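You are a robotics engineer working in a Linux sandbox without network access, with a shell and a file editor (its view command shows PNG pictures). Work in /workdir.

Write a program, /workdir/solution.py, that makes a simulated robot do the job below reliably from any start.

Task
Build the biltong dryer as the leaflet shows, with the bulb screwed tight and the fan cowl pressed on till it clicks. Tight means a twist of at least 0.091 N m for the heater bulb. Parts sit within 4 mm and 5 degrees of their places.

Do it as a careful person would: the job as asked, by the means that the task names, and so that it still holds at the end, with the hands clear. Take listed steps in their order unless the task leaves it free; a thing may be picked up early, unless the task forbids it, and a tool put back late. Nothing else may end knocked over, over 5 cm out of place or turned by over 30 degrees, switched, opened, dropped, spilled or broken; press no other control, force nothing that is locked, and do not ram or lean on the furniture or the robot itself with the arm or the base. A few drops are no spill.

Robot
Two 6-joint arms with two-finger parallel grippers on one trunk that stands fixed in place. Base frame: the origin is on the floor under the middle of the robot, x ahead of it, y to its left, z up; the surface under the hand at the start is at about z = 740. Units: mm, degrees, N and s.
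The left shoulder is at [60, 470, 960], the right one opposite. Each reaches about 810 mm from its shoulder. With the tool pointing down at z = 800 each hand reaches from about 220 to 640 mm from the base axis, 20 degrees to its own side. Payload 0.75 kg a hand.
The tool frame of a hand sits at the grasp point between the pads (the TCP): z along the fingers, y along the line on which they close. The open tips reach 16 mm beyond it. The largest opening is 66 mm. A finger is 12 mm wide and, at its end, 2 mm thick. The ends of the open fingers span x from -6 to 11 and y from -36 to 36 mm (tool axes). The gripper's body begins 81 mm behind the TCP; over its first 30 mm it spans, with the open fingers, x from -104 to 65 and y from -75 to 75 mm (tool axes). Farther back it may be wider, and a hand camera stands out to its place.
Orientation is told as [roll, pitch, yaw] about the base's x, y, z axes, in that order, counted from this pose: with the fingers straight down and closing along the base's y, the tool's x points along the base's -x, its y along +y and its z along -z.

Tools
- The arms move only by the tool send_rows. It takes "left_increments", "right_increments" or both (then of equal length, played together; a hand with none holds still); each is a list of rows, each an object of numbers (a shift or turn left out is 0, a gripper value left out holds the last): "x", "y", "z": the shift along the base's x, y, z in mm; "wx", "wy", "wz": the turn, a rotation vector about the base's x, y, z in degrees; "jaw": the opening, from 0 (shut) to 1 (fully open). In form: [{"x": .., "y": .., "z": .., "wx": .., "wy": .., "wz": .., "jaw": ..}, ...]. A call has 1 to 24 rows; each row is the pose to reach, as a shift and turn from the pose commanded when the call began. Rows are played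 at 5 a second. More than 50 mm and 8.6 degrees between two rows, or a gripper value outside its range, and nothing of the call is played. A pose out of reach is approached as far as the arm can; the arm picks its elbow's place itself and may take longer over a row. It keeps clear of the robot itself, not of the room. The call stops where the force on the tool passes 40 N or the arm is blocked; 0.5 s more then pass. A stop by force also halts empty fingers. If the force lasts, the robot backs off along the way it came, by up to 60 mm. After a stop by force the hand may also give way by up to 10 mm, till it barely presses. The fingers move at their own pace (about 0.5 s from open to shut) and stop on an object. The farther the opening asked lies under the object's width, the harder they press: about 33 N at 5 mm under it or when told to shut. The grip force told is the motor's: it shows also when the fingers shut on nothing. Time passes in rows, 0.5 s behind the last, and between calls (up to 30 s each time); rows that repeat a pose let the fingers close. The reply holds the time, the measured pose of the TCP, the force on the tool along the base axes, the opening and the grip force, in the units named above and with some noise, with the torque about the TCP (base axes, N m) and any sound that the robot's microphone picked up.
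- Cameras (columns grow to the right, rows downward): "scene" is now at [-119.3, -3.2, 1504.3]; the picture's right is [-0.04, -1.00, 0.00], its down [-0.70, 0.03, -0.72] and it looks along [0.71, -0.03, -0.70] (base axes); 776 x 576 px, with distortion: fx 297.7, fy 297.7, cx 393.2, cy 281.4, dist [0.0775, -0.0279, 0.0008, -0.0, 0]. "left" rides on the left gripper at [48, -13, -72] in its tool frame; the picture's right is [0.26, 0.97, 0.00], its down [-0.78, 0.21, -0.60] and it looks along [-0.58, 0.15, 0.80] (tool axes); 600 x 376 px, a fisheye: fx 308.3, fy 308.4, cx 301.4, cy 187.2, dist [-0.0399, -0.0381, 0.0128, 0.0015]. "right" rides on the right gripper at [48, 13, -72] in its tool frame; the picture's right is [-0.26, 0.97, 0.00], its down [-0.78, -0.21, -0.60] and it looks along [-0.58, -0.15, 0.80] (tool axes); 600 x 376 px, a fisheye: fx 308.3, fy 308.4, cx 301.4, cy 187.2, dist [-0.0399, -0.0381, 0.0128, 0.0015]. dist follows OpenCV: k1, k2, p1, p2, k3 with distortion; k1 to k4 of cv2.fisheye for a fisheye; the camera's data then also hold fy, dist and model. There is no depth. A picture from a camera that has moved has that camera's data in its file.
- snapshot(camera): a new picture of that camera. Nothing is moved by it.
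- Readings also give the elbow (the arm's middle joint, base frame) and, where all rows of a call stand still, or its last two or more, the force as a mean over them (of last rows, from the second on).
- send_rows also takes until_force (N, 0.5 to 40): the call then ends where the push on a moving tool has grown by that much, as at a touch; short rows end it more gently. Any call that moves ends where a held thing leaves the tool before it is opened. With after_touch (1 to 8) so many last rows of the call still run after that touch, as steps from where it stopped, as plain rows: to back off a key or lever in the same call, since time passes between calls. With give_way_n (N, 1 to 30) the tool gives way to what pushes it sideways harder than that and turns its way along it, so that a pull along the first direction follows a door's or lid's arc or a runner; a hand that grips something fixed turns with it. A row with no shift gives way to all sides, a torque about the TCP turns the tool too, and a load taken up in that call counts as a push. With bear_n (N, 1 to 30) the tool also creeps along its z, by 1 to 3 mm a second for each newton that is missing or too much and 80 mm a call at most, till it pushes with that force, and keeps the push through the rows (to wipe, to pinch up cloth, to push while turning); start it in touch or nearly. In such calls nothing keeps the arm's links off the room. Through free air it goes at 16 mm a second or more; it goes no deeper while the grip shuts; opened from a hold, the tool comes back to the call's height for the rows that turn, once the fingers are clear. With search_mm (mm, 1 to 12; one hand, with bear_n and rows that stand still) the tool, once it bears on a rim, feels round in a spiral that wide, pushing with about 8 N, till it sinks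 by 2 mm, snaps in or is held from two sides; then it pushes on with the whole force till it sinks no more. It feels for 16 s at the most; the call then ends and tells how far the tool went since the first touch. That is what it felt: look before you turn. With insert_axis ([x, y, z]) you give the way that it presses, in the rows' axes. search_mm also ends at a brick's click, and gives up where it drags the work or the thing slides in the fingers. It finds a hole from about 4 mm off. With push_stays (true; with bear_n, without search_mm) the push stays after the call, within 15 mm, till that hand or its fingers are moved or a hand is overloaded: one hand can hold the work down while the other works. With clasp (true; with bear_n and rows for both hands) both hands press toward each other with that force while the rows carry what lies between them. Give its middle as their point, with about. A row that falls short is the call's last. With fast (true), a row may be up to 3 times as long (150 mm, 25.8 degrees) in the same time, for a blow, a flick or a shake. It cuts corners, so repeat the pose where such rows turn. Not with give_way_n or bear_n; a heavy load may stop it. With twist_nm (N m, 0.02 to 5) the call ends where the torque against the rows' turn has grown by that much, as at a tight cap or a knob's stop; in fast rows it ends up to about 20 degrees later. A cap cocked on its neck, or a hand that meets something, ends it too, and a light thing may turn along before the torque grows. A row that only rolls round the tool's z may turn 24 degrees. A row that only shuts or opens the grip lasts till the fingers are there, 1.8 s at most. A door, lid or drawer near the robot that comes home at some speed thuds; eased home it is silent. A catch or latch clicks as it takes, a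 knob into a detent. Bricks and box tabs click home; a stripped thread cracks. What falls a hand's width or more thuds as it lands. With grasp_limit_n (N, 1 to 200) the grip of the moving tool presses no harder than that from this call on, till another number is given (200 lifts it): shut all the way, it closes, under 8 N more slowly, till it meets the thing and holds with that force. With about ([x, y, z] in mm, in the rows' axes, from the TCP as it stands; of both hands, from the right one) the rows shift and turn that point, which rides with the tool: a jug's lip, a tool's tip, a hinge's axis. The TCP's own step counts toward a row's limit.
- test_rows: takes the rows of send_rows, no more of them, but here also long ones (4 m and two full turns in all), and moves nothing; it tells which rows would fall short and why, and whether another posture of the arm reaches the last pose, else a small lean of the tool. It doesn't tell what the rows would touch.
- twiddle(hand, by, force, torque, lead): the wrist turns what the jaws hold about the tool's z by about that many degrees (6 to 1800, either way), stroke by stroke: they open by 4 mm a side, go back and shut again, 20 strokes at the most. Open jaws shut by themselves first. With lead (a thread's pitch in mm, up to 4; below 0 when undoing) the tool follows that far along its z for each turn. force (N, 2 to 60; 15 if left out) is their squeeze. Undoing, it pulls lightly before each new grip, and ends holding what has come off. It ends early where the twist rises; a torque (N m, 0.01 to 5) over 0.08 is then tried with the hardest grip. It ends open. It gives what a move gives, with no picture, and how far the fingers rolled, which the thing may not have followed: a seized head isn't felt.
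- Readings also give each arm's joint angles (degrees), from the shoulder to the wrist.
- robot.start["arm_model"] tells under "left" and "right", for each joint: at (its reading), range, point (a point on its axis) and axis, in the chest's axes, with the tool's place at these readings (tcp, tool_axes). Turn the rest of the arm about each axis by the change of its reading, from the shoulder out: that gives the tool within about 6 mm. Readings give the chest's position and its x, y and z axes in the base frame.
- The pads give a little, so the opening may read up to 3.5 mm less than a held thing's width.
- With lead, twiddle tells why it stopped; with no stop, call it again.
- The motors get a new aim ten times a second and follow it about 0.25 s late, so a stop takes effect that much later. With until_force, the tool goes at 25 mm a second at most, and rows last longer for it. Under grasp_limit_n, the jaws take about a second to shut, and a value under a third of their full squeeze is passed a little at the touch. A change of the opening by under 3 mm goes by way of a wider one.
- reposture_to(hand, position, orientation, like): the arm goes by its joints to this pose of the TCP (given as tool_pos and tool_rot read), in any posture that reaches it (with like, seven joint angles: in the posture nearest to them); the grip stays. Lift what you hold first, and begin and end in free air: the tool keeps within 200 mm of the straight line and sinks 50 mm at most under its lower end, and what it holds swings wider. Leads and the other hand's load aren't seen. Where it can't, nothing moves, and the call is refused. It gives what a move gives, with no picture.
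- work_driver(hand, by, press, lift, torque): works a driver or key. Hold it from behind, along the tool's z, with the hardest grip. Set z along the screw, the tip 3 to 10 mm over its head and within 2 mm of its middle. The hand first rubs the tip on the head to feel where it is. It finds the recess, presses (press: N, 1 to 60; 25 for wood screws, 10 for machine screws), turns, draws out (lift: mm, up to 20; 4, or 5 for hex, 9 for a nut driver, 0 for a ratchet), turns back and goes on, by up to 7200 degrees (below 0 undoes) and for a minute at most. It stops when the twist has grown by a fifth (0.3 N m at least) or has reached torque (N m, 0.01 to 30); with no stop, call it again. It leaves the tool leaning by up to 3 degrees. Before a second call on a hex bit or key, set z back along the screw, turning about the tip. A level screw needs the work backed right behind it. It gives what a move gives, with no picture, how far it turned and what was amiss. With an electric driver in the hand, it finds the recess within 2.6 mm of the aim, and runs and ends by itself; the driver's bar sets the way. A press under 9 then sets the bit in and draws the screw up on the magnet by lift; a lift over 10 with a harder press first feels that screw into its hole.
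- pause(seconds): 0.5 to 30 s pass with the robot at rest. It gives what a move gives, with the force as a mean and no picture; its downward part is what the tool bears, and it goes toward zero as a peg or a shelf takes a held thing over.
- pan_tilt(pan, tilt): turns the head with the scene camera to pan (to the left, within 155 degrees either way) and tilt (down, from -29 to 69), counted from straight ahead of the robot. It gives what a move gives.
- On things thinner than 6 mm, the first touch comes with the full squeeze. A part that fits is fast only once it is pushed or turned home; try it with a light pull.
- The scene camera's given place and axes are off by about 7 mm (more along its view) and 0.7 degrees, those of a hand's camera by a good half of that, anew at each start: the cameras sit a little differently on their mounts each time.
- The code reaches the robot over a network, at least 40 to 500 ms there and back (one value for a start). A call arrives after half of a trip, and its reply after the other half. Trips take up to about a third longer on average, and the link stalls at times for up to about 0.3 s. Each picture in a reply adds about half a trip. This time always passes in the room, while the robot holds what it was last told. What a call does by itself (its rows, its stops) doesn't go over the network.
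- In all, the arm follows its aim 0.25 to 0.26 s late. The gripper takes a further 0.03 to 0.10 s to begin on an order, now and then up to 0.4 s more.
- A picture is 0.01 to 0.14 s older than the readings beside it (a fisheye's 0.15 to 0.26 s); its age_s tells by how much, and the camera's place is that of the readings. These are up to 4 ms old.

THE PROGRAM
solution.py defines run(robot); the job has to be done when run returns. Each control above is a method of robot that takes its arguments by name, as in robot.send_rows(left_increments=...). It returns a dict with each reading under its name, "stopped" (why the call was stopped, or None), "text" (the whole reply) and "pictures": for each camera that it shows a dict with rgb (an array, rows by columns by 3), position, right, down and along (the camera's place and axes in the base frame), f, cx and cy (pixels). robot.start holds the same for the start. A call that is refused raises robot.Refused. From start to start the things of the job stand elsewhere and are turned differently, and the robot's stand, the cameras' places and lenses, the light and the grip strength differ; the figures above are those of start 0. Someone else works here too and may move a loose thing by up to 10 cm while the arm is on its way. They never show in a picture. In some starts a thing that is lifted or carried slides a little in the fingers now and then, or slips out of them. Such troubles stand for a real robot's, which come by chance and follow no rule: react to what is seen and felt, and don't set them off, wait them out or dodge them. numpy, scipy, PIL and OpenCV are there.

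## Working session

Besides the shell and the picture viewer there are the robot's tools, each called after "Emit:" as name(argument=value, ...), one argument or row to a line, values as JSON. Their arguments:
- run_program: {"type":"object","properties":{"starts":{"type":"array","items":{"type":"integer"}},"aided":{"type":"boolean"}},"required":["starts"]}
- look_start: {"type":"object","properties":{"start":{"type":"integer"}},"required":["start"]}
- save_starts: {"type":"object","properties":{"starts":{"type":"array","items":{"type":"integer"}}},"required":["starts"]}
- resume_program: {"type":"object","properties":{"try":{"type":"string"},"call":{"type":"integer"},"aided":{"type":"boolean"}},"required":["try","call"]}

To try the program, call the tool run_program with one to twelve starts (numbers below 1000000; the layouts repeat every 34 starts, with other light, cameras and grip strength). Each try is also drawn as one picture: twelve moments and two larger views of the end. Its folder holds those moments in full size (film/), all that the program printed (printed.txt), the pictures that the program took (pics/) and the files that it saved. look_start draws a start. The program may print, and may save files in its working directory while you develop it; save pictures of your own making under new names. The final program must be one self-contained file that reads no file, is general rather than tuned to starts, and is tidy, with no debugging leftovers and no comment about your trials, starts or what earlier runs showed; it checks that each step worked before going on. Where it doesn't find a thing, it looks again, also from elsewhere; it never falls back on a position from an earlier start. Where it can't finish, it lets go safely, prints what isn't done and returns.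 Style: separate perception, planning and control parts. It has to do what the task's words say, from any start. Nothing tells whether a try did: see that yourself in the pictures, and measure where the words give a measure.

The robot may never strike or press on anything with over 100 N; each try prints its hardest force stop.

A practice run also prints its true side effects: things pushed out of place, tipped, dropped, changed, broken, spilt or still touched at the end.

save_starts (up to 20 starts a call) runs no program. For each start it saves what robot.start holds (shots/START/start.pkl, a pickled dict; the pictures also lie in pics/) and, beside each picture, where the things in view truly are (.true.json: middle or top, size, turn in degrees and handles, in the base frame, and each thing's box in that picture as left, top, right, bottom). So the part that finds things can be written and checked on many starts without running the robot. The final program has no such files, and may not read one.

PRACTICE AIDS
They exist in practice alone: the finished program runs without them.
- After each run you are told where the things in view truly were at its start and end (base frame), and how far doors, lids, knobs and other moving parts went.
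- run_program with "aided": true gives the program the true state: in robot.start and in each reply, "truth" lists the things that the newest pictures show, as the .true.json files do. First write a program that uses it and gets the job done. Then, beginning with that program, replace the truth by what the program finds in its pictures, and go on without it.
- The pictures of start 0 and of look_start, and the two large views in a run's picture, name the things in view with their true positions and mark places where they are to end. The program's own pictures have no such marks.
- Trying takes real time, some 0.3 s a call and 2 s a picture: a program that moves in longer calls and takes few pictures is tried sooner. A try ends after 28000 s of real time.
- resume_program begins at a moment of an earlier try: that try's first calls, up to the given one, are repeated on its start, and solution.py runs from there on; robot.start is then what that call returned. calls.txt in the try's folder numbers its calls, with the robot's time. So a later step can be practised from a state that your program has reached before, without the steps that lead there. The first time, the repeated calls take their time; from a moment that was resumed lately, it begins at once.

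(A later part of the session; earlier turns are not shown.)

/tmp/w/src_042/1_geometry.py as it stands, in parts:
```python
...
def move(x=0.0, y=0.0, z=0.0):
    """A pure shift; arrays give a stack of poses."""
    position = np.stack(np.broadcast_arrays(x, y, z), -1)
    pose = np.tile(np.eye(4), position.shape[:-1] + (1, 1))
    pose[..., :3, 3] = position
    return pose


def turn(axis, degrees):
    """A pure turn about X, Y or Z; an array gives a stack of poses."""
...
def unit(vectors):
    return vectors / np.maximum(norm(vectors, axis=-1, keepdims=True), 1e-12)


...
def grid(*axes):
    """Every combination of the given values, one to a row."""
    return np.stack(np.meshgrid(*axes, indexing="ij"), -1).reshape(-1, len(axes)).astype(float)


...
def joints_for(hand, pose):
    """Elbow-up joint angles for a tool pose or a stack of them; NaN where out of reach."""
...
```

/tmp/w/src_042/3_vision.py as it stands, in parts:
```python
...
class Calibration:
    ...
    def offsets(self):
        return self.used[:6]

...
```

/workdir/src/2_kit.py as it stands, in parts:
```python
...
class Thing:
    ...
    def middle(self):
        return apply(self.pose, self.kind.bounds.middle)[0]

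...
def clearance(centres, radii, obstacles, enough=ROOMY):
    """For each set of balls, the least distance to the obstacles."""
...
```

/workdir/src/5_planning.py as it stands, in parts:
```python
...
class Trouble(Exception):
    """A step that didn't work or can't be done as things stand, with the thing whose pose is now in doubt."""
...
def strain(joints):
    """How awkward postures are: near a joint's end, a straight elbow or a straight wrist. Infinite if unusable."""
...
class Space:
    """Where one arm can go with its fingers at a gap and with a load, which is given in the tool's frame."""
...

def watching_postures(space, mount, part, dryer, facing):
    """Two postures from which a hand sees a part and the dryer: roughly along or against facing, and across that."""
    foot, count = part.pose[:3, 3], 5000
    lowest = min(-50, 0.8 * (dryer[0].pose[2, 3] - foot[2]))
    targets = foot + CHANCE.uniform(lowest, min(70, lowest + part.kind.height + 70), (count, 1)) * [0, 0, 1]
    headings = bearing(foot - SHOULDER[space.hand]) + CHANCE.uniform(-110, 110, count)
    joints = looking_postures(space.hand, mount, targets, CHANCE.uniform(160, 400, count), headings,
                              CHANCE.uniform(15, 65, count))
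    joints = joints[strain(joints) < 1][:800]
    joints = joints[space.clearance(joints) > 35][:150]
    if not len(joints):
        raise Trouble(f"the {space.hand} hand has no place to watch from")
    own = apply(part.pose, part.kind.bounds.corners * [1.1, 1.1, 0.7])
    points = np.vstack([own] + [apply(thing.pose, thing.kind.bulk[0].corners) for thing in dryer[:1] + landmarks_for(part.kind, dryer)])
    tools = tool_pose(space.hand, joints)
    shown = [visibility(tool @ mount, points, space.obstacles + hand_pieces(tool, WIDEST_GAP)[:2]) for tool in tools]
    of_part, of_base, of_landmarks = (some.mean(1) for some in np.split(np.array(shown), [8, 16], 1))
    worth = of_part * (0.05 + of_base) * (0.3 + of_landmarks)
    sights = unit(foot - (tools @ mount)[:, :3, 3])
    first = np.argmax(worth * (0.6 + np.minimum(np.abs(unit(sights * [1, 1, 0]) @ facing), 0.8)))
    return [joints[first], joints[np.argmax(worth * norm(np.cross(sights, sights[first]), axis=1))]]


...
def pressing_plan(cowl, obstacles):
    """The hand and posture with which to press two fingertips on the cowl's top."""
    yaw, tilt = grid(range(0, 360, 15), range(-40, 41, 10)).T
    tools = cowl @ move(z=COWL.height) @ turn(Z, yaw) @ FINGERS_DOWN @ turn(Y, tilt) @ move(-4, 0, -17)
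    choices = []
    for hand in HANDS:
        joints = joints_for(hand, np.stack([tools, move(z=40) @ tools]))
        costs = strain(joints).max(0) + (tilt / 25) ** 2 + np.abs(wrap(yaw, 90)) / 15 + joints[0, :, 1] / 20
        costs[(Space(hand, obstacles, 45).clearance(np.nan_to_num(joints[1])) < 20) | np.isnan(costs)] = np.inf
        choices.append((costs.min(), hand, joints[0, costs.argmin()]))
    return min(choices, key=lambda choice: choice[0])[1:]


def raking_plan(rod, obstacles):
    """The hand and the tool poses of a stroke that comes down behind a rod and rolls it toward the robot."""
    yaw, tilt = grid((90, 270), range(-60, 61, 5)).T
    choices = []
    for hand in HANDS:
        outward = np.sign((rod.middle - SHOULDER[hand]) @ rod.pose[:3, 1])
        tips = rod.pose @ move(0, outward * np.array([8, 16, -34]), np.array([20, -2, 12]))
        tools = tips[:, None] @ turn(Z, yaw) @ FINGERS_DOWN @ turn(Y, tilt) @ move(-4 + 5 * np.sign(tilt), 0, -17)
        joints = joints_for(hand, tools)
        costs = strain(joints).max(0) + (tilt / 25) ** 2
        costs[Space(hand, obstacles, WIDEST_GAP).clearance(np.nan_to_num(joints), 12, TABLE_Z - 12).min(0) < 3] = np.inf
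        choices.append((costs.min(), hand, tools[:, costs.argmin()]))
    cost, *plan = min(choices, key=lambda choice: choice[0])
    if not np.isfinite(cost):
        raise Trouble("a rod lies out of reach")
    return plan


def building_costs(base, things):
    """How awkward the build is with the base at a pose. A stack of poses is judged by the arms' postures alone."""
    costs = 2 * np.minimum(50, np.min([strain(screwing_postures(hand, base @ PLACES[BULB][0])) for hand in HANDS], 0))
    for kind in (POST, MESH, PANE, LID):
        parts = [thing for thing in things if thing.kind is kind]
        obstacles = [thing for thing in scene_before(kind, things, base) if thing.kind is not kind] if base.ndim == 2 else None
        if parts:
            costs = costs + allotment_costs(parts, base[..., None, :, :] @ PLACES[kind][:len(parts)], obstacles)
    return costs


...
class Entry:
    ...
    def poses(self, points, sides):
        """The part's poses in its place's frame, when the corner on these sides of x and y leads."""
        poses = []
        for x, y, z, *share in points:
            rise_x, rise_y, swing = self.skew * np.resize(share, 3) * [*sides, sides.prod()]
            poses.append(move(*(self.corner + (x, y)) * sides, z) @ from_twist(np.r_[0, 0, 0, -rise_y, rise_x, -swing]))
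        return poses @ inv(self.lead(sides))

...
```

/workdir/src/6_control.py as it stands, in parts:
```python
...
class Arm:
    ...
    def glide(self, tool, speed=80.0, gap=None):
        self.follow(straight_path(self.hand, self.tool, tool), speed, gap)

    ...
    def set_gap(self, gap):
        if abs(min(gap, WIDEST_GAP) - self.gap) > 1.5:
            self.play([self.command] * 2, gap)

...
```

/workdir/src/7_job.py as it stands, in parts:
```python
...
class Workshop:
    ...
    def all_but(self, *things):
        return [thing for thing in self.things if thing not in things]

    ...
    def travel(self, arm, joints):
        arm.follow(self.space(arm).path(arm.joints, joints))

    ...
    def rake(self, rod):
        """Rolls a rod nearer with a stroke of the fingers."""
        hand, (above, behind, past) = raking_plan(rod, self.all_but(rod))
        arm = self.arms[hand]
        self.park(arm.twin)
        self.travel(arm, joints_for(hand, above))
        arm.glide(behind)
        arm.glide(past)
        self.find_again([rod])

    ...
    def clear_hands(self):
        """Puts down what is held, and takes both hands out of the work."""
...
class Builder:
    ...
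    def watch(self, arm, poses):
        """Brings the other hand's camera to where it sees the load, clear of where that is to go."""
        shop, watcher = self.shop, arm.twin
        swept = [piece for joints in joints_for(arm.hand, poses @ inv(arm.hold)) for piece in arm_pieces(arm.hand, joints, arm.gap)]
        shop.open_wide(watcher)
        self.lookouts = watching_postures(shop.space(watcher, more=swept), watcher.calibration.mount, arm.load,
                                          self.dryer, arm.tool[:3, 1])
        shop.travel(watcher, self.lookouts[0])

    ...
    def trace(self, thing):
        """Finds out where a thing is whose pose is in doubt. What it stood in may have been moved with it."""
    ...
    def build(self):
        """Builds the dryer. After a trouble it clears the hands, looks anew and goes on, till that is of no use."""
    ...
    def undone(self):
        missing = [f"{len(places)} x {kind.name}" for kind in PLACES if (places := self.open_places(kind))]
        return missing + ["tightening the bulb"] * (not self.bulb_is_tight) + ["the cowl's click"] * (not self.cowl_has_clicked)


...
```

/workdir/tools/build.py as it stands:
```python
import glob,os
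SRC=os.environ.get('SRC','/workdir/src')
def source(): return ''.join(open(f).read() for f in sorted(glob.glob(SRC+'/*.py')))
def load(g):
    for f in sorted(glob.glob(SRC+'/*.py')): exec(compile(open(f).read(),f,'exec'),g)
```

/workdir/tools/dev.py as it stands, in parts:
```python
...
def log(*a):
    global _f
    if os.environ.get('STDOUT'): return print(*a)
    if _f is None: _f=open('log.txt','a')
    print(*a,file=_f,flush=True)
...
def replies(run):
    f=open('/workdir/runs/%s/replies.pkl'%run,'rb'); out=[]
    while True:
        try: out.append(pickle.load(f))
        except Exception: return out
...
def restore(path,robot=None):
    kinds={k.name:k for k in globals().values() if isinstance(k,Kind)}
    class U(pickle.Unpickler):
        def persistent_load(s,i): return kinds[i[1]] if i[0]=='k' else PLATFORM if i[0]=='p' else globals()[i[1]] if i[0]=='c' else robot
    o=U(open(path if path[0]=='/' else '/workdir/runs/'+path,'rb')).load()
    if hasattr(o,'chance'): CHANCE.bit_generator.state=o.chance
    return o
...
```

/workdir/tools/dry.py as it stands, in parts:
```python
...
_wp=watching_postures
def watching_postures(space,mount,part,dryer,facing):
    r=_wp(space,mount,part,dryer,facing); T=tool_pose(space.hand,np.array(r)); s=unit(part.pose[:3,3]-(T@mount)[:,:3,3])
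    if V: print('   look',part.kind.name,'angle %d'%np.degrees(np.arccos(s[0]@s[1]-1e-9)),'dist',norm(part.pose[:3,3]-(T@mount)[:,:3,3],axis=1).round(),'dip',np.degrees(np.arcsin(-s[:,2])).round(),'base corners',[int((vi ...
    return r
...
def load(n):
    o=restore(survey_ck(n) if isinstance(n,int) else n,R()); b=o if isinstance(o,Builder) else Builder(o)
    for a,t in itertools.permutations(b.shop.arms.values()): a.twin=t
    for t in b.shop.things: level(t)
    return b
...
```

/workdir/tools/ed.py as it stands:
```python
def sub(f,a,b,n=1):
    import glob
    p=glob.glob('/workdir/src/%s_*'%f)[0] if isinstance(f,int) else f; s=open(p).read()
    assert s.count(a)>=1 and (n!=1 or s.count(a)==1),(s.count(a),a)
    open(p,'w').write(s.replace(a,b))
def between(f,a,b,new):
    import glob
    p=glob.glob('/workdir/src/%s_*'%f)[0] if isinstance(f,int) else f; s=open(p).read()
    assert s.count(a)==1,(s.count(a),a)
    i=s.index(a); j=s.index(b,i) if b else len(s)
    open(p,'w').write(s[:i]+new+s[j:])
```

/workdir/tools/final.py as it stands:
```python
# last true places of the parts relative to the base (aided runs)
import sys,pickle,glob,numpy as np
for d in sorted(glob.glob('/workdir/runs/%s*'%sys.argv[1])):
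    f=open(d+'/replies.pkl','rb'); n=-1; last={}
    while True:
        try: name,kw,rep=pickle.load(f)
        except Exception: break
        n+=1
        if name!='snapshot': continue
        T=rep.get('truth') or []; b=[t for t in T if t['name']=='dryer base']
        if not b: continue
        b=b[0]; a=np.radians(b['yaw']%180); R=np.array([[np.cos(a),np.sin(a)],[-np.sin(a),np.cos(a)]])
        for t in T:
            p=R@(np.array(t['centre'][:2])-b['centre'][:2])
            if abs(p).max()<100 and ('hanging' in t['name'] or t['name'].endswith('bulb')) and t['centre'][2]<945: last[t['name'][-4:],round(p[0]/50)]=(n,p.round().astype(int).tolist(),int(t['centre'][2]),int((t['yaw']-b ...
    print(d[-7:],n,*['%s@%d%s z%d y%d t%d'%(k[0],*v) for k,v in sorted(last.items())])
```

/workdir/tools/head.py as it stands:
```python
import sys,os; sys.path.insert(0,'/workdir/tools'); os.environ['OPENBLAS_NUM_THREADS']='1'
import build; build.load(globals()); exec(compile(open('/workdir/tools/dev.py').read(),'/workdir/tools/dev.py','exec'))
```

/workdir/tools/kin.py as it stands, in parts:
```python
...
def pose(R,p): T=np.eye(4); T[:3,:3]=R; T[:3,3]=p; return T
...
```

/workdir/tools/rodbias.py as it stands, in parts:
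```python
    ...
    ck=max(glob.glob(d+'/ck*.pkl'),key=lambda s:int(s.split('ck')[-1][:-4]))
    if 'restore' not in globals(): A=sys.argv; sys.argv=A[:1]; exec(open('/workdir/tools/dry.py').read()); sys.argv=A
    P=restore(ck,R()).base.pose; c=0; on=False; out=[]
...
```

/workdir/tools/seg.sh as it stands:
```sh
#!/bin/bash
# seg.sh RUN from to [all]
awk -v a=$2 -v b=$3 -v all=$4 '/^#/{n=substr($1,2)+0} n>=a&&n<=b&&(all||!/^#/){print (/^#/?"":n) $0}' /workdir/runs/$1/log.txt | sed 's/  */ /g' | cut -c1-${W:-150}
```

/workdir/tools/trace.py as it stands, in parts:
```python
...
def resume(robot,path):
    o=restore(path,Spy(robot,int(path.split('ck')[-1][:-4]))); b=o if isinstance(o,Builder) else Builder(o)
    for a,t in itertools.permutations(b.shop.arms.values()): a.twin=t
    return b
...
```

```bash
cd /workdir; cat > /tmp/w/e3.py <<'E'
exec(open('/workdir/tools/ed.py').read())
sub(5,"np.array([8, 16, -34]), np.array([20, -2, 12]))","np.array([8, 14, -34]), np.array([20, 1, 14]))")
sub(5,"costs = strain(joints).max(0) + (tilt / 25) ** 2\n","costs = strain(joints - [0, 1.8, 0, 0, 0, 0]).max(0) + (tilt / 25) ** 2\n")
sub(5,"12, TABLE_Z - 12).min(0) < 3] = np.inf","12, TABLE_Z - 12).min(0) < 0] = np.inf")
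sub(5,"def watching_postures(space, mount, part, dryer, facing):\n    \"\"\"Two postures from which a hand sees a part and the dryer: roughly along or against facing, and across that.\"\"\"",
"def watching_postures(space, mount, part, goal, dryer, facing):\n    \"\"\"Two postures from which a hand sees a part, its goal and the dryer: roughly along facing, and across that.\"\"\"")
sub(5,"""    worth = of_part * (0.05 + of_base) * (0.3 + of_landmarks)
    sights = unit(foot - (tools @ mount)[:, :3, 3])
""","""    sights = unit((goal - tools @ mount)[:, :3, 3])
    worth = of_part * np.clip(of_base, 0.04, 0.25) * (0.2 + of_landmarks) * np.clip(-sights[:, 2], 0.02, 0.4)
""")
sub(7,"""watcher.calibration.mount, arm.load,
                                          self.dryer,""","""watcher.calibration.mount, arm.load,
                                          poses[0], self.dryer,""")
D='/workdir/tools/dry.py'
sub(D,"mount,part,dryer,facing","mount,part,goal,dryer,facing",0); sub(D,"s=unit(part.pose[:3,3]-","s=unit(goal[:3,3]-")
E
python /tmp/w/e3.py; python - <<'E'
import os; os.environ['STDOUT']='1'
exec(open('/workdir/tools/head.py').read())
import glob
for d in sorted(glob.glob('/workdir/runs/042*')):
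    s=restore(sorted(glob.glob(d+'/ck*'),key=lambda s:int(s.split('ck')[-1][:-4]))[0]); print(d[-2:],[a.calibration.offsets.round(1) for a in s.arms.values()])
E
python tools/dry.py -v 12 | cut -c1-400 | tail -32; python - <<'E'
import pickle
f=open('/workdir/runs/042_start46/replies.pkl','rb')
for n in range(743):
    r=pickle.load(f)
    if n>732 and 'right_joint angles' in r[2]: print(n,r[2]['right_joint angles'],[l for l in r[2]['text'].split('\n') if 'short' in l or 'limit' in l])
E
```

```text
36 [array([-2.1, -0.1,  0.3,  2.9,  0.2,  1. ]), array([ 2.2,  0.6, -0.9, -4. , -3.7, -0.8])]
46 [array([ 0. ,  0.3, -0.4, -0.4,  1.3,  0.2]), array([-0.7,  0.1, -0.2,  1.7,  1.2,  2.9])]
47 [array([ 0.6,  0.2, -0.1, -1.6,  0.6,  2.1]), array([-0.2,  0.3, -0.6,  0.5,  1.9,  1.2])]
48 [array([ 1.4,  0.4, -0.2, -4.2, -0.7,  5.5]), array([-0. , -0.1,  0.1,  0.5, -0.7, -0.6])]
49 [array([ 1.4,  0.2,  0.1, -4. ,  0.5, -0.7]), array([ 0. ,  0.1, -0.2,  0.3,  1.5, -2.9])]
50 [array([-1.2, -0.3,  0.6,  1.9,  0.1,  0.5]), array([ 0.2, -0.4,  0.3,  1.3, -1.5, -0. ])]
cowl>0 cowl [333.9  67.1 754.2] yaw 6.3 lean 0.2 [0.8  0.89] tilt 0 [350. 280. 740.]
dish>1 dish [320.2 -37.9 749.3] yaw 52.0 lean 0.5 [0.67 0.81] tilt 14 [450. 280. 740.]
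post>1 post [ 572.2 -237.7  844.8] yaw 87.7 lean 0.1 [] tilt 22 [310. -60. 740.]
bulbR9 bulb [ 657.4 -240.8  765.9] yaw -0.7 lean 0.1 [0.64 0.92] tilt 52 [383.  74. 779.]
   look bulb angle 53 dist [281. 276.] dip [26. 64.] base corners [6, 3]
dishL5 dish [450.  280.  748.8] yaw 0.0 lean 0.0 [0.67 0.81] tilt 0 [400. 125. 767.]
   look dish angle 80 dist [262. 346.] dip [25. 30.] base corners [4, 5]
dishR9 dish [ 333.8 -321.4  750.3] yaw 5.6 lean 0.8 [0.72 0.76] tilt 14 [367.  22. 767.]
   look dish angle 46 dist [279. 298.] dip [44. 33.] base corners [6, 4]
shieR2 shield [ 482.9 -500.8  773. ] yaw 0.5 lean 0.1 [0.79 0.96] tilt 30 [383.  74. 771.]
   look shield angle 69 dist [289. 301.] dip [26. 30.] base corners [5, 6]
postR6 post [ 565.  -417.6  845. ] yaw 87.7 lean 0.1 [] tilt 67 [463. 142. 746.]
   look post angle 42 dist [280. 294.] dip [35. 62.] base corners [5, 5]
postL1 post [310. -60. 835.] yaw 45.0 lean 0.0 [] tilt 29 [359. 176. 746.]
   look post angle 67 dist [363. 305.] dip [28. 26.] base corners [5, 4]
postR0 post [ 569.8 -297.7  844.9] yaw 87.7 lean 0.1 [] tilt 22 [303.   5. 746.]
   look post angle 47 dist [378. 389.] dip [38. 42.] base corners [6, 6]
postR1 post [ 567.4 -357.6  844.9] yaw 87.7 lean 0.1 [] tilt 22 [408. -29. 746.]
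   look post angle 28 dist [327. 374.] dip [33. 32.] base corners [5, 5]
meshL1 mesh panel [547.6 195.2 836. ] yaw -63.9 lean 0.0 [] tilt 22 [411. 159. 770.]
   look mesh panel angle 54 dist [294. 343.] dip [41. 26.] base corners [4, 3]
meshL4 mesh panel [583.5 212.8 836. ] yaw -63.9 lean 0.0 [] tilt 37 [355. -12. 770.]
   look mesh panel angle 65 dist [303. 250.] dip [34. 54.] base corners [4, 4]
paneL2 notched pane [619.4 230.4 836. ] yaw -63.9 lean 0.0 [] tilt 30 [331.  91. 770.]
   look notched pane angle 61 dist [299. 318.] dip [42. 45.] base corners [4, 4]
paneL4 notched pane [655.3 248.  836. ] yaw -63.9 lean 0.0 [] tilt 45 [436.  57. 770.]
   look notched pane angle 61 dist [329. 301.] dip [40. 48.] base corners [4, 4]
rodL9 rod [ 336.3 -140.9  744.5] yaw -80.1 lean 0.5 [0.87 0.99] tilt 26 [399. 121. 924.]
   look rod angle 49 dist [293. 293.] dip [26. 23.] base corners [3, 4]
rodR11 rod [606.  -79.6 743.8] yaw 77.1 lean 0.1 [0.82 0.96] tilt 30 [368.  26. 924.]
   look rod angle 24 dist [279. 305.] dip [24. 28.] base corners [3, 4]
12 26s lid>0 cowl>0 dish>1 @383,73,72 post>1 bulbR9 dishL5 dishR9 shieR2 postR6 postL1 postR0 postR1 meshL1 meshL4 paneL2 paneL4 rodL9 rodR11 !(a rod lies out of reach) FAILED
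733 [26.8, 67.5, 0.0, 45.6, 32.9, 24.8, -65.7] []
734 [26.8, 67.5, 0.0, 45.7, 32.8, 24.7, -65.1] []
735 [26.8, 67.5, 0.0, 45.8, 33.3, 24.3, -65.8] []
736 [26.8, 67.5, 0.0, 46.0, 33.7, 24.3, -65.8] []
737 [26.8, 67.5, 0.0, 45.9, 33.2, 24.6, -65.9] []
738 [26.8, 67.5, 0.0, 45.9, 33.1, 24.4, -64.9] []
739 [26.9, 67.5, 0.0, 45.7, 32.4, 24.6, -65.1] []
740 [26.8, 67.6, 0.0, 45.7, 33.2, 24.5, -66.1] []
741 [26.8, 67.6, 0.0, 45.9, 33.5, 24.4, -65.6] []
742 [26.9, 67.3, 0.0, 45.9, 33.0, 24.4, -65.7] []Traceback (most recent call last):
  File "<stdin>", line 5, in <module>
AttributeError: 'Builder' object has no attribute 'arms'
Traceback (most recent call last):
  File "/workdir/tools/dry.py", line 69, in <module>
    b.go_on()
    ~~~~~~~^^
  File "/workdir/src/7_job.py", line 571, in go_on
    self.add_all(kind)
    ~~~~~~~~~~~~^^^^^^
  File "/workdir/src/7_job.py", line 564, in add_all
    self.add(parts[i], places[j])
    ~~~~~~~~^^^^^^^^^^^^^^^^^^^^^
  File "/workdir/src/7_job.py", line 475, in add
    self.uncover(part, base.pose)
    ~~~~~~~~~~~~^^^^^^^^^^^^^^^^^
  File "/workdir/src/7_job.py", line 279, in uncover
    self.shop.rake(part)
    ~~~~~~~~~~~~~~^^^^^^
  File "/workdir/tools/dry.py", line 30, in rake
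    h,t=raking_plan(rod,s.all_but(rod)); EV.append('rake%s%d'%(h[0],180-lean(t[0]))); _rk(s,rod); rod.pose=move(*(t[2]-t[1])[:2,3]*.5)@rod.pose
        ~~~~~~~~~~~^^^^^^^^^^^^^^^^^^^^
  File "/workdir/src/5_planning.py", line 511, in raking_plan
    raise Trouble("a rod lies out of reach")
Trouble: a rod lies out of reach
```

```bash
cd /workdir; cat > /tmp/w/e3.py <<'E'
exec(open('/workdir/tools/ed.py').read())
between(5,"def raking_plan(","def building_costs(",'''def raking_plan(rod, obstacles):
    """The hand and the tool poses of a stroke that comes down behind a rod and rolls it toward the robot.

    To reach that far, the wrist may be straighter than it is elsewhere.
    """
    along, yaw, tilt = grid(range(-40, 41, 20), (90, 270), range(-60, 61, 3)).T
    choices = []
    for hand in HANDS:
        outward = np.sign((rod.middle - SHOULDER[hand]) @ rod.pose[:3, 1])
        tips = rod.pose @ move(0, outward * np.array([8, 14, -34]), np.array([20, 1, 14]))
        tools = tips[:, None] @ move(along) @ turn(Z, yaw) @ FINGERS_DOWN @ turn(Y, tilt) @ move(5 * np.sign(tilt) - 4, 0, -17)
        joints = joints_for(hand, tools)
        costs = strain(joints + [0, 0, 0, 0, 6, 0]).max(0) + (tilt / 25) ** 2 + np.abs(along) / 20
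        costs[Space(hand, obstacles, 30).clearance(np.nan_to_num(joints), 12, TABLE_Z - 12).min(0) < 2] = np.inf
        choices.append((costs.min(), hand, tools[:, costs.argmin()]))
    cost, *plan = min(choices, key=lambda choice: choice[0])
    if not np.isfinite(cost):
        raise Trouble("a rod lies out of reach")
    return plan


''')
sub(7,"        self.travel(arm, joints_for(hand, above))\n        arm.glide(behind)","        arm.set_gap(30)\n        self.travel(arm, joints_for(hand, above))\n        arm.glide(behind)")
E
python /tmp/w/e3.py; python tools/dry.py /workdir/runs/042_start46/ck728.pkl
```

```text
/workdir/runs/042_start46/ck728.pkl 0s !(a rod lies out of reach) FAILED
```

```bash
cd /workdir; cat > /tmp/w/t1.py <<'E'
import os; os.environ['STDOUT']='1'
exec(open('/workdir/tools/head.py').read())
b=restore('/workdir/runs/042_start46/ck728.pkl'); shop=b.shop
rod=max(shop.all(ROD),key=lambda t:t.middle[0]); hand='right'; obstacles=shop.all_but(rod)
along, yaw, tilt = grid(range(-40, 41, 20), (90,), range(-57, -44, 3)).T
outward = np.sign((rod.middle - SHOULDER[hand]) @ rod.pose[:3, 1])
tips = rod.pose @ move(0, outward * np.array([8, 14, -34]), np.array([20, 1, 14]))
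tools = tips[:, None] @ move(along) @ turn(Z, yaw) @ FINGERS_DOWN @ turn(Y, tilt) @ move(5 * np.sign(tilt) - 4, 0, -17)
joints = joints_for(hand, tools)
cl=Space(hand, obstacles, 30).clearance(np.nan_to_num(joints), 12, TABLE_Z - 12)
c2=Space(hand, shop.all_but(rod,*shop.all(STAND)), 30).clearance(np.nan_to_num(joints), 12, TABLE_Z - 12)
for i in range(len(yaw)):
    print(along[i],tilt[i],joints[:,i,1].round(1),joints[:,i,4].round(),cl[:,i],c2[:,i])
E
python /tmp/w/t1.py
```

```text
-40.0 -57.0 [62.2 66.1 55.7] [ 8.  8. 12.] [12.    0.01  7.53] [12.   11.45 12.  ]
-40.0 -54.0 [62.5 66.4 55.6] [10. 10.  9.] [12.    5.21 12.  ] [12.   11.48 12.  ]
-40.0 -51.0 [63.  67.  55.6] [13. 14.  8.] [12.   10.63 12.  ] [12.  11.5 12. ]
-40.0 -48.0 [63.9 68.  55.8] [18. 19. 10.] [12.   11.53 12.  ] [12.   11.53 12.  ]
-40.0 -45.0 [65.1 69.4 56.3] [24. 25. 14.] [12.   11.55 12.  ] [12.   11.55 12.  ]
-20.0 -57.0 [61.6 65.5 55.3] [ 6.  6. 12.] [12.   -1.26 -4.24] [12.   11.41 12.  ]
-20.0 -54.0 [61.8 65.7 55. ] [8. 8. 8.] [12.    4.24 -2.01] [12.   11.44 12.  ]
-20.0 -51.0 [62.3 66.2 55. ] [12. 12.  6.] [12.    9.85  1.56] [12.   11.47 12.  ]
-20.0 -48.0 [63.1 67.1 55.3] [17. 17.  8.] [12.   11.49  5.86] [12.   11.49 12.  ]
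-20.0 -45.0 [64.3 68.5 55.7] [23. 23. 13.] [12.   11.51 10.52] [12.   11.51 12.  ]
0.0 -57.0 [61.2 65.  54.9] [ 5.  5. 11.] [ -2.39  -1.86 -17.02] [12.   11.38 12.  ]
0.0 -54.0 [61.4 65.2 54.7] [6. 6. 7.] [  1.27  -1.33 -11.48] [12.   11.41 12.  ]
0.0 -51.0 [61.8 65.7 54.6] [11. 11.  4.] [ 5.67 -0.68 -6.01] [12.   11.44 12.  ]
0.0 -48.0 [62.6 66.6 54.9] [16. 16.  7.] [10.44  0.86 -0.63] [12.   11.46 12.  ]
0.0 -45.0 [63.7 67.8 55.3] [22. 22. 11.] [12.    3.73  4.64] [12.   11.48 12.  ]
20.0 -57.0 [60.9 64.7 54.6] [ 3.  3. 11.] [-11.15 -15.41 -17.09] [12.   11.35 12.  ]
20.0 -54.0 [61.  64.9 54.4] [5. 5. 6.] [ -5.61 -14.25 -11.55] [12.   11.38 12.  ]
20.0 -51.0 [61.5 65.3 54.4] [10. 10.  3.] [ -0.11 -12.81  -6.08] [12.  11.4 12. ]
20.0 -48.0 [62.2 66.2 54.6] [15. 15.  6.] [ 5.39 -9.41 -0.7 ] [12.   11.43 12.  ]
20.0 -45.0 [63.3 67.4 55. ] [21. 21. 11.] [10.87 -4.41  4.57] [12.   11.45 12.  ]
40.0 -57.0 [60.7 64.5 54.5] [ 2.  2. 11.] [-11.13 -15.65 -17.16] [12.   11.32 12.  ]
40.0 -54.0 [60.9 64.7 54.3] [4. 4. 6.] [ -5.57 -14.5  -11.62] [12.   11.35 12.  ]
40.0 -51.0 [61.3 65.2 54.2] [9. 9. 1.] [ -0.07 -13.01  -6.15] [12.   11.37 12.  ]
40.0 -48.0 [62.  66.  54.4] [15. 15.  5.] [ 5.37 -9.54 -0.77] [12.  11.4 12. ]
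40.0 -45.0 [63.1 67.2 54.9] [21. 21. 10.] [10.83 -4.5   4.5 ] [12.   11.42 12.  ]
```

```bash
cd /workdir; cat > /tmp/w/e3.py <<'E'
exec(open('/workdir/tools/ed.py').read())
sub(5,"        tools = tips[:, None] @ move(along) @ turn(Z, yaw) @ FINGERS_DOWN @ turn(Y, tilt) @ move(5 * np.sign(tilt) - 4, 0, -17)\n",
"        tools = tips[:, None] @ hands\n")
sub(5,"range(-60, 61, 3)).T\n","""range(-60, 61, 3)).T
    hands = (move(along) @ turn(Z, yaw) @ FINGERS_DOWN @ turn(Y, np.outer([1, 1, 0.8], tilt))
             @ move(5 * np.sign(tilt) - 4, 0, -17))
""")
E
python /tmp/w/e3.py; python tools/dry.py /workdir/runs/042_start46/ck728.pkl; cat > solution.py <<'E'
exec(open('/workdir/tools/head.py').read()); exec(open('/workdir/tools/trace.py').read())
MINUTES=25
@guarded
def run(robot):
    b=resume(robot,'042_start46/ck728.pkl'); b.build(); b.shop.clear_hands(); log('DONE'); print('undone',b.undone())
E
```

```text
/workdir/runs/042_start46/ck728.pkl 8s raker128 raker140 rod>13 rodR4 lidL1 fanR4 cowlL2
```

Emit:
resume_program(
  try="042_start46",
  call=728,
  aided=true,
)

```text
start 46: the program ran to its end; ended at 1641 s after 0 calls; force stops 0; side effects: none; picture: runs/043_start46/film.png
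truly, at the start (base frame, mm): dryer base middle [484.0, -27.0, 765.0], turned -93.0 degrees; corner post middle [575.0, -238.0, 845.0], turned -92.0 degrees; corner post middle [573.0, -298.0, 845.0], turned -92.0 degrees; corner post middle [570.0, -357.0, 845.0], turned -92.0 degrees; corner post middle [568.0, -417.0, 845.0], turned -92.0 degrees; notched pane middle [622.0, 230.0, 837.0], turned -64.0 degrees; mesh panel middle [550.0, 195.0, 837.0], turned -64.0 degrees; notched pane middle [658.0, 247.0, 837.0], turned -64.0 degrees; mesh panel middle [586.0, 212.0, 837.0], turned -64.0 degrees; hanging rod middle [608.0, -80.0, 745.0], turned 77.0 degrees; hanging rod middle [691.0, -145.0, 745.0], turned -67.0 degrees; hanging rod middle [339.0, -141.0, 745.0], turned 100.0 degrees; bulb shield middle [486.0, -500.0, 773.0], turned -172.0 degrees; drip dish middle [323.0, -39.0, 749.0], turned -128.0 degrees; drip dish middle [337.0, -322.0, 749.0], turned 6.0 degrees; dryer lid middle [363.0, 247.0, 754.0], turned -90.0 degrees
truly, at the end (base frame, mm): dryer base middle [383.0, 46.0, 765.0], turned -95.0 degrees; corner post middle [445.0, 130.0, 843.0], turned -95.0 degrees; corner post middle [430.0, -49.0, 843.0], turned -5.0 degrees; corner post middle [321.0, -39.0, 843.0], turned -5.0 degrees; corner post middle [336.0, 140.0, 843.0], turned -95.0 degrees; notched pane middle [328.0, 49.0, 855.0], turned -95.0 degrees; mesh panel middle [390.0, 135.0, 855.0], turned -5.0 degrees; notched pane middle [438.0, 40.0, 855.0], turned -95.0 degrees; mesh panel middle [375.0, -44.0, 855.0], turned -5.0 degrees; hanging rod middle [386.0, 94.0, 931.0], turned -5.0 degrees; hanging rod middle [691.0, -145.0, 745.0], turned -67.0 degrees; hanging rod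 middle [380.0, -5.0, 931.0], turned 175.0 degrees; bulb shield middle [383.0, 46.0, 805.0], turned -148.0 degrees; drip dish middle [387.0, 100.0, 777.0], turned -95.0 degrees; drip dish middle [379.0, -9.0, 777.0], turned 85.0 degrees; dryer lid middle [474.0, 440.0, 754.0], turned 15.0 degrees
EXC TimeoutError('dev limit')
```

```bash
cd /workdir; sed -i 's/^MINUTES=25/MINUTES=60/' solution.py
```

```text
(no output)
```

Emit:
resume_program(
  try="042_start46",
  call=728,
  aided=true,
)

```text
start 46: the program ran to its end; ended at 2304 s after 293 calls; force stops 0; side effects: none; picture: runs/044_start46/film.png
truly, at the start (base frame, mm): dryer base middle [484.0, -27.0, 765.0], turned -93.0 degrees; corner post middle [575.0, -238.0, 845.0], turned -92.0 degrees; corner post middle [573.0, -298.0, 845.0], turned -92.0 degrees; corner post middle [570.0, -357.0, 845.0], turned -92.0 degrees; corner post middle [568.0, -417.0, 845.0], turned -92.0 degrees; notched pane middle [622.0, 230.0, 837.0], turned -64.0 degrees; mesh panel middle [550.0, 195.0, 837.0], turned -64.0 degrees; notched pane middle [658.0, 247.0, 837.0], turned -64.0 degrees; mesh panel middle [586.0, 212.0, 837.0], turned -64.0 degrees; hanging rod middle [608.0, -80.0, 745.0], turned 77.0 degrees; hanging rod middle [691.0, -145.0, 745.0], turned -67.0 degrees; hanging rod middle [339.0, -141.0, 745.0], turned 100.0 degrees; bulb shield middle [486.0, -500.0, 773.0], turned -172.0 degrees; drip dish middle [323.0, -39.0, 749.0], turned -128.0 degrees; drip dish middle [337.0, -322.0, 749.0], turned 6.0 degrees; dryer lid middle [363.0, 247.0, 754.0], turned -90.0 degrees
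truly, at the end (base frame, mm): dryer base middle [383.0, 46.0, 765.0], turned -95.0 degrees; corner post middle [430.0, -49.0, 843.0], turned -5.0 degrees; corner post middle [321.0, -40.0, 843.0], turned -5.0 degrees; corner post middle [336.0, 140.0, 843.0], turned -95.0 degrees; notched pane middle [328.0, 51.0, 855.0], turned -95.0 degrees; mesh panel middle [391.0, 135.0, 855.0], turned -5.0 degrees; mesh panel middle [375.0, -44.0, 855.0], turned -5.0 degrees; bulb shield middle [383.0, 46.0, 805.0], turned -148.0 degrees; drip dish middle [387.0, 100.0, 777.0], turned -95.0 degrees; drip dish middle [379.0, -9.0, 777.0], turned 85.0 degrees; dryer lid middle [384.0, 46.0, 943.0], turned -95.0 degrees; dryer fan middle [383.0, 46.0, 958.0], turned -5.0 degrees; fan cowl middle [384.0, 46.0, 962.0], turned -5.0 degrees; rod rest middle [455.0, -252.0, 753.0], turned -90.0 degrees; post stand middle [571.0, -328.0, 757.0], turned -92.0 degrees
Trouble: the fingers missed the rod
Trouble: the lid slipped out of the fingers
undone []
```

```bash
cd /workdir; W=140 tools/seg.sh 044_start46 728 1100 | grep -v -E "find_in_hand|CARRIED|put_down" | cut -c1-135; python tools/final.py 044
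```

```text
744REFOUND rod [ 677. -150.7 739.7] yaw -66.9 lean 0.1 [0.91 0.94]
744RAKE rod [ 677. -150.7 739.7] yaw -66.9 lean 0.1 [0.91 0.94]
759REFOUND rod [ 632. -169.9 745.5] yaw -66.8 lean 0.0 [0.9 0.98]
759TAKE rod [ 632. -169.9 745.5] yaw -66.8 lean 0.0 [0.9 0.98] right tilt 22 roll -20
762 refine rod:0.89(125) (-0.2 -1.3 0.9 0.1 0 0.1)
772 settled [-0.6 -0.9 -3.5 -0.1 0.4 0. ]
774TROUBLE the fingers missed the rod
788REFOUND rod [ 687.6 -146.2 744.1] yaw -67.0 lean 0.2 [0.86 0.96]
788CHECK rod [-320.5 114.5 -186.7 -0.3 -0.2 -62.4]
788RAKE rod [ 687.6 -146.2 744.1] yaw -67.0 lean 0.2 [0.86 0.96]
803REFOUND rod [ 669.2 -155.3 746.4] yaw -66.9 lean 0.2 [0.87 0.95]
803RAKE rod [ 669.2 -155.3 746.4] yaw -66.9 lean 0.2 [0.87 0.95]
818REFOUND rod [ 653.9 -160.3 741.1] yaw -67.7 lean 0.5 [0.89 0.95]
818RAKE rod [ 653.9 -160.3 741.1] yaw -67.7 lean 0.5 [0.89 0.95]
831REFOUND rod [ 624.1 -173.9 744.8] yaw -67.3 lean 0.0 [0.87 0.97]
831TAKE rod [ 624.1 -173.9 744.8] yaw -67.3 lean 0.0 [0.87 0.97] right tilt 25 roll 20
834 refine rod:0.94(124) (-1.2 2.6 1.8 0 0.3 0.1)
844 settled [-1.3 -1. -3.6 -0.3 0.6 0. ]
851 relate rod:0.93(86)/0.88(60) base:0.33(2)/0.82(35) post:0.52(46)/0.51(59) post:0.83(60)/0.35(19) post:0.00(7)/0.55(16) post:0.00(0)
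851 SIGHT [-2.2 2.1 30.6 0. -0.1 -0.2]
853 settled [ 0.2 -0.1 -1.4 -0. 0. -0. ]
855 relate rod:0.93(87)/0.92(87) base:0.40(6)/0.77(35) post:0.46(31)/0.57(59) post:0.75(59)/0.62(17) post:0.00(3)/0.52(17) post:0.00(0)
855 SIGHT [-0.4 -0.1 14.6 -0.1 0.1 0. ]
861 relate rod:0.92(88)/0.97(112)/0.92(49) base:0.64(7)/0.74(35)/0.89(41) (0.3 -0.7 1 0.1 0 -0.1) (1 0.2 -1.1 -0.2 -0.5 -0.2)
861 SIGHT [ 1.5 0.3 2.1 -0.2 0.4 0.1]
863 settled [ 0.2 0.1 -3. -0.2 0.3 0. ]
863INSERTED [ 0.2 -0.3 4.3 -0.4 0.3 -0.1]
869 relate rod:0.96(122)/0.95(81) base:0.50(4)/0.87(41) post:0.25(12)/0.57(10) post:0.68(110)/0.35(62) post:0.11(5)/0.50(12) post:0.00(
869 LETGO [-0.2 0.3 1.2 0.1 0.2 -0. ]
869CHECK rod [-0.2 0.2 1.2 0.1 0.2 -0. ]
869CHECKPOINT 869 rod
869TAKE lid [470.8 440.6 753.7] yaw 14.8 lean 0.3 [0.7 0.93] left tilt 29 roll 0
874 refine lid:0.97(241) (0.1 0.1 0.1 0 -0.2 0.1)
876 settled [-0.5 -0.2 -0.7 -0. 0.1 -0.1]
878TROUBLE the lid slipped out of the fingers
889REFOUND lid [469.7 439. 753.4] yaw 15.1 lean 0.2 [0.88 0.93]
889CHECK lid [ 399.8 -55.8 -188.8 0.2 -0.1 -70.1]
889TAKE lid [469.7 439. 753.4] yaw 15.1 lean 0.2 [0.88 0.93] left tilt 22 roll 0
891 refine lid:0.97(227) (0.3 -1.1 0.2 0 0.1 0.1)
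893 settled [-1.2 0.1 -1. 0. 0.2 0. ]
905 relate lid:0.80(227)/0.61(97)/0.57(90) base:0.00(0)/0.88(52)/0.93(51) post:0.00(0)/0.17(2)/0.00(0) post:0.00(0)/0.52(84)/0.58(156) 
905 SIGHT [-0.1 -0.9 29.6 -0.1 0.1 0.2]
906 settled [-0.4 0.6 1.3 -0. -0.1 -0.1]
911 relate lid:0.81(228)/0.77(110)/0.68(103) base:0.00(0)/0.91(51)/0.91(53) post:0.00(0)/0.00(0)/0.00(0) post:0.00(0)/0.69(130)/0.51(69
911 SIGHT [-4.4 3.9 23.8 -4.3 -2.9 0. ]
920 settled [-0.5 -0.7 -1.7 -0. -0.1 -0. ]
924 settled [-0.3 -0.1 -0.9 0.2 0.1 0.2]
928 settled [-0.2 -0.5 0.4 -0.2 -0.1 0. ]
933 settled [-0.3 0.2 -0.7 0.1 -0.1 -0. ]
935 settled [-0.4 0.6 0.1 0. -0. -0.1]
941 relate lid:0.85(229)/0.80(101)/0.77(116) base:0.00(0)/0.86(52)/0.91(51) (-0.4 0.2 0.2 0 -0.1 0) (0.1 -0.1 0.2 0 0.1 0.1)
941 SIGHT [ 0.2 -1.2 -0.2 0.1 -0.2 -0.3]
942 settled [ 0.2 -0.6 -0.2 -0.3 -0.2 0.2]
942INSERTED [ 0.4 0.8 0.2 0.3 -0.3 -0.1]
951 relate lid:0.95(224)/0.91(125)/0.77(126) base:0.00(0)/0.87(50)/0.89(53) post:0.00(0)/0.00(0)/0.00(0) post:0.00(0)/0.70(120)/0.42(63
951 LETGO [ 0.1 -0.6 -0.4 -0.1 -0.2 -0.3]
951CHECK lid [ 0. -0.6 -0.4 -0.1 -0.2 -0.3]
951CHECKPOINT 951 lid
951TAKE fan [ 331.3 -448.3 751.4] yaw -28.6 lean 0.3 [0.65 0.86] right tilt 37 roll 0
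956 refine fan:0.71(150) (0.4 1.2 0.5 -0.2 -0.1 0.2)
959 settled [ 0.3 -0.8 0. -0. -0.1 -0.1]
966 relate fan:0.85(150)/0.61(137) lid:0.94(86)/0.90(141) (-0.5 -0.6 -0.1 0 -0.1 0) (1.8 0.1 -1.9 0.1 0.2 -0.1)
966 SIGHT [-1.4 1.9 33.6 0.1 0.2 0.5]
967 settled [-0.3 0. -1.4 -0.1 0. -0.1]
969 relate fan:0.70(150)/0.70(134) lid:0.95(82)/0.80(136) (-0.5 -0.7 -0.2 -0.1 -0.1 -0.1) (-0.3 -0.1 0.4 0.1 1 0.1)
969 SIGHT [ -3.4 -3.5 25.7 -10. 8.9 0.2]
972 relate fan:0.78(150)/0.50(100) lid:0.76(105)/0.72(139) (-1.1 -0.1 0 0 -0.1 -0.1) (-0.3 -0.3 0.1 0.2 -0.2 -0.1)
972 SIGHT [ 0.3 0.7 13.8 -9.9 10.4 -0.1]
977 relate fan:0.76(150)/0.64(76)/0.64(68) base:0.00(0)/0.92(49)/0.86(52) (-0.8 -0.2 0.6 0 0.1 0) (-0.6 -0.5 -0.2 -0.2 -1.6 -0.1)
977 SIGHT [ 2. 1.2 0.8 -0.5 1. -0.5]
979 settled [ 0.3 -0.6 -0.9 1.1 0.2 0.4]
979INSERTED [ 0.9 0.2 1.9 -0.3 1.2 -0.4]
985 relate fan:0.83(122)/0.67(79) lid:0.71(195)/0.90(104) (-0.4 0.2 -0.3 0 0.1 0.1) (1.3 0.8 0.7 0.1 0.8 -0.5)
985 LETGO [-0. 1. 0.5 0.1 0.9 0.2]
985CHECK fan [0.1 1. 0.5 0.1 0.9 0.2]
985CHECKPOINT 985 fan
985TAKE cowl [390.9 239.8 753.8] yaw 74.7 lean 0.1 [0.87 0.77] left tilt 29 roll 0
990 refine cowl:0.97(150) (-0.4 0.1 0.4 0 0.2 0)
991 settled [-0.2 -0.8 0.1 0.2 -0.2 0.1]
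998 relate cowl:0.95(150)/0.97(133) lid:0.94(92)/0.80(120) (-0.9 -0.8 -0.5 -0.1 0.4 -0.1) (1.2 -0.5 -1 0.1 0.3 0)
998 SIGHT [ 1.4 -0.6 45.5 0.2 0.5 0.2]
999 settled [ 0.2 -0.1 -1.4 0.1 -0.1 0.1]
1001 relate cowl:0.95(150)/0.87(134) lid:0.96(91)/0.78(122) (-0.5 -0.3 -0.5 0 0.4 0) (-0.3 -0.7 0.2 -0.1 0 -0.1)
1001 SIGHT [ 3.2 -2.9 39.6 11.1 11.1 0.1]
1003 settled [-0.5 0.2 -0.3 -0. 0.2 -0.1]
1004 settled [-0.5 -0.3 -0.4 -0.1 0. -0.3]
1007 settled [-0.8 -0.8 -0.6 0. -0. -0.3]
1009 settled [-0.7 -0.3 -0.6 -0.1 -0.2 -0.1]
1014 relate cowl:0.95(150)/0.91(101)/0.91(106) base:0.00(0)/0.83(48)/0.86(33) (-1.2 -0.5 -0.1 0 0 0) (-0.4 -0.2 0.1 0 0.1 0)
1014 SIGHT [-0.4 0.1 -1.2 0. -0.1 -0.6]
1014 settled [ 0.1 0.4 1.2 -0.1 -0. 0.6]
1014INSERTED [-1.4 0.5 -0.7 0. -0.1 -0.6]
1019 relate cowl:0.97(150)/0.90(150) lid:0.96(90)/0.95(78) (0.5 -0.2 0.2 -0.1 0.4 0) (-1.3 0.5 -0.4 0 0.5 -0.5)
1019 LETGO [-0.1 -0.1 -0.2 -0. 0.9 -0.1]
1019CHECK cowl [ 0.2 -0.1 -0.2 -0. 0.9 -0.1]
1019CHECKPOINT 1019 cowl
1021DONE
start46 293  rod@291[-49, 0] z931 y90 t9  rod@291[0, -1] z931 y90 t81  rod@291[50, 1] z931 y90 t27
```

```bash
cd /workdir; grep -c "^TAKE" runs/*/log.txt | awk -F: '{s+=$2} END{print s" takes"}'; grep -h "^TAKE" runs/*/log.txt | awk '{print $2}' | sort | uniq -c | tr '\n' ' '; echo; grep -n -E "slipped out" runs/*/log.txt | grep TROUBLE | while IFS=: read f n r; do awk -v n=$n -v f=$f 'NR<=n{if(/^TAKE/){k=0;g=0} if(/^#.* send/){k++; p=l; l=$0} if(NR==n){sub(/.*TROUBLE the /,""); split(l,a,"[][]"); split(p,b,"[][]"); split(l,c," "); print substr(f,6,12),c[1],$1,"rows",c[4],"from",b[2],"to",a[2],substr(l,index(l,"gap"),28)}}' $f; done
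```

```text
828 takes
    110 base      34 bulb      68 cowl      88 dish      37 fan      44 lid      54 mesh      53 notched     179 post     131 rod      30 shield 
036_start25/ #114 post rows 15 from 487.9, -176.4, 958.9 to 465.0, -150.0, 993.8 gap 0.0  stopped in row 4 (r
036_start27/ #44 base rows 17 from 487.7, 119.8, 793.0 to 436.5, 122.8, 796.5 gap 0.0  stopped in row 9 (l
036_start30/ #80 base rows 21 from 439.7, 134.8, 791.1 to 353.1, 71.1, 796.2 gap 28.7   
037_start35/ #92 base rows 18 from 680.3, 259.4, 792.8 to 631.6, 242.0, 788.5 gap 0.2  stopped in row 18 (
037_start37/ #81 base rows 20 from 451.1, 76.6, 787.8 to 396.7, 58.8, 789.0 gap 0.0  stopped in row 12 (
037_start38/ #726 lid rows 16 from 331.4, 311.6, 814.3 to 337.8, 305.8, 942.7 gap 0.0  stopped in row 7 (l
037_start38/ #745 lid rows 18 from 348.9, 200.3, 1045.6 to 386.7, 72.9, 1006.2 gap 0.2  stopped in row 17 (
037_start39/ #83 base rows 20 from 553.3, 189.0, 790.0 to 513.6, 177.6, 788.3 gap 0.0  stopped in row 14 (
037_start39/ #124 base rows 13 from 375.7, 121.5, 788.3 to 322.5, 78.5, 787.9 gap 0.1  stopped in row 10 (
037_start39/ #214 base rows 17 from 363.1, 104.2, 787.8 to 380.5, 95.6, 787.4 gap 0.0  stopped in row 12 (
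037_start42/ #103 base rows 17 from 514.7, 182.0, 789.9 to 437.3, 170.5, 787.2 gap 0.3  stopped in row 13 (
037_start44/ #61 base rows 23 from 523.6, 102.0, 793.8 to 531.9, 104.1, 797.6 gap 0.0  stopped in row 21 (
037_start44/ #698 lid rows 19 from 361.0, 320.8, 804.5 to 340.7, 335.8, 939.9 gap 0.0  stopped in row 12 (
039_start35/ #127 base rows 16 from 506.6, 170.2, 786.9 to 492.7, 166.8, 804.4 gap 0.0  stopped in row 5 (l
039_start39/ #67 base rows 21 from 532.6, 176.5, 794.1 to 498.4, 177.6, 803.1 gap 29.0  stopped in row 14 
039_start39/ #124 base rows 12 from 508.3, 178.6, 792.2 to 473.9, 157.0, 802.4 gap 0.1  stopped in row 9 (l
039_start39/ #147 base rows 16 from 451.1, 149.0, 791.8 to 386.2, 140.1, 799.0 gap 26.8  stopped in row 13 
040_start80/ #287 shield rows 12 from 484.9, -484.6, 795.3 to 484.5, -486.4, 836.7 gap 0.1  stopped in row 11 (
040_start84/ #265 post rows 10 from 527.9, -54.5, 906.6 to 529.6, -55.9, 952.3 gap 0.0  stopped in row 10 (
040_start91/ #881 fan rows 13 from 368.2, -50.8, 1049.2 to 361.0, 21.3, 1025.7 gap 0.2  stopped in row 7 (r
041_start102 #87 base rows 20 from 439.0, 18.3, 779.4 to 384.5, 28.7, 788.6 gap 28.8  stopped in row 15 
041_start102 #110 base rows 9 from 390.0, 21.3, 789.9 to 377.5, 21.2, 797.3 gap 29.5  stopped in row 6 (
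041_start102 #147 base rows 16 from 389.2, 3.7, 792.3 to 391.5, -1.3, 799.3 gap 28.8  stopped in row 9 (
041_start104 #47 cowl rows 11 from 576.1, 498.6, 990.0 to 537.1, 637.7, 898.0 gap 0.0   ['heard: thud']
041_start104 #91 dish rows 15 from 424.9, 472.0, 895.2 to 328.1, 668.1, 807.9 gap 0.0   
041_start104 #136 rod rows 12 from 274.5, 179.2, 791.3 to 371.4, 278.2, 863.7 gap 0.0   ['heard: thud']
041_start104 #199 bulb rows 8 from 269.1, 78.0, 872.6 to 383.0, 122.2, 844.7 gap 0.1  stopped in row 8 (l
041_start104 #327 dish rows 9 from 377.0, -319.3, 805.4 to 397.9, -255.0, 836.8 gap 0.0   
041_start104 #380 post rows 10 from 534.8, -241.0, 964.2 to 479.8, -271.4, 1054.9 gap 0.0   ['heard: thud']
041_start104 #406 shield rows 9 from 644.6, -196.9, 849.8 to 652.3, -192.5, 968.4 gap 0.0   ['heard: thud']
041_start104 #469 fan rows 9 from 434.8, -98.6, 804.6 to 403.7, -108.1, 820.3 gap 0.1   
041_start105 #44 cowl rows 12 from 312.1, 152.0, 811.4 to 398.3, 246.8, 882.6 gap 0.0   
041_start105 #144 dish rows 7 from 369.6, 143.7, 938.6 to 445.3, 56.3, 811.2 gap 0.1   
041_start105 #166 dish rows 8 from 391.1, -115.3, 906.1 to 359.8, -35.4, 902.6 gap 0.0   
041_start105 #357 shield rows 6 from 559.7, -392.7, 836.2 to 558.7, -393.1, 837.1 gap 0.2   
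041_start105 #435 post rows 24 from 580.7, -291.8, 970.5 to 323.5, -83.1, 960.2 gap 0.0   
041_start105 #485 rod rows 6 from 535.0, -257.9, 976.6 to 509.4, -247.8, 961.2 gap 0.0   ['heard: thud']
041_start105 #572 fan rows 20 from 442.3, -354.9, 801.0 to 487.8, -406.9, 801.4 gap 0.0   
041_start106 #87 post rows 21 from 542.6, -376.4, 963.8 to 571.6, -172.1, 1209.4 gap 0.0   ['heard: thud']
041_start106 #152 post rows 19 from 451.9, -85.4, 1033.1 to 290.0, 132.3, 950.1 gap 0.5   
041_start106 #178 post rows 17 from 571.8, -192.2, 972.5 to 377.1, 59.0, 1047.6 gap 0.0   ['heard: thud']
041_start107 #237 post rows 9 from 112.8, 221.2, 1036.1 to 267.0, 79.7, 962.6 gap 0.1   
041_start107 #326 post rows 18 from 576.1, -195.0, 974.4 to 315.5, 56.1, 1005.8 gap 0.0   
041_start107 #401 mesh rows 7 from 102.8, 104.6, 1003.7 to 259.8, 123.2, 1115.3 gap 0.0   
041_start108 #79 post rows 15 from 573.6, -153.6, 922.8 to 576.8, -151.9, 976.7 gap 0.0   
041_start108 #117 post rows 9 from 167.4, 297.1, 907.8 to 295.5, 163.8, 961.8 gap 0.0   
041_start108 #202 post rows 23 from 591.2, -210.9, 972.1 to 276.4, -9.5, 974.3 gap 0.0   ['heard: thud']
042_start36/ #104 base rows 19 from 578.0, 169.4, 795.3 to 548.4, 158.0, 800.7 gap 0.3  stopped in row 8 (l
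042_start36/ #127 base rows 17 from 572.2, 168.3, 790.6 to 503.3, 166.6, 796.6 gap 0.0  stopped in row 14 (
042_start53/ #393 post rows 12 from 550.0, -195.7, 915.9 to 549.9, -195.6, 962.3 gap 0.0  stopped in row 11 (
042_start55/ #629 rod rows 10 from 406.6, -331.6, 761.6 to 407.1, -331.2, 773.0 gap 0.1  stopped in row 4 (r
042_start55/ #680 rod rows 10 from 534.7, -336.9, 765.3 to 534.4, -337.2, 774.9 gap 0.0  stopped in row 4 (r
042_start55/ #701 rod rows 10 from 536.3, -306.6, 763.2 to 535.4, -306.7, 772.9 gap 0.1  stopped in row 4 (r
044_start46/ #878 lid rows 10 from 475.0, 430.6, 773.0 to 474.9, 431.1, 806.1 gap 0.0  stopped in row 10 (
```

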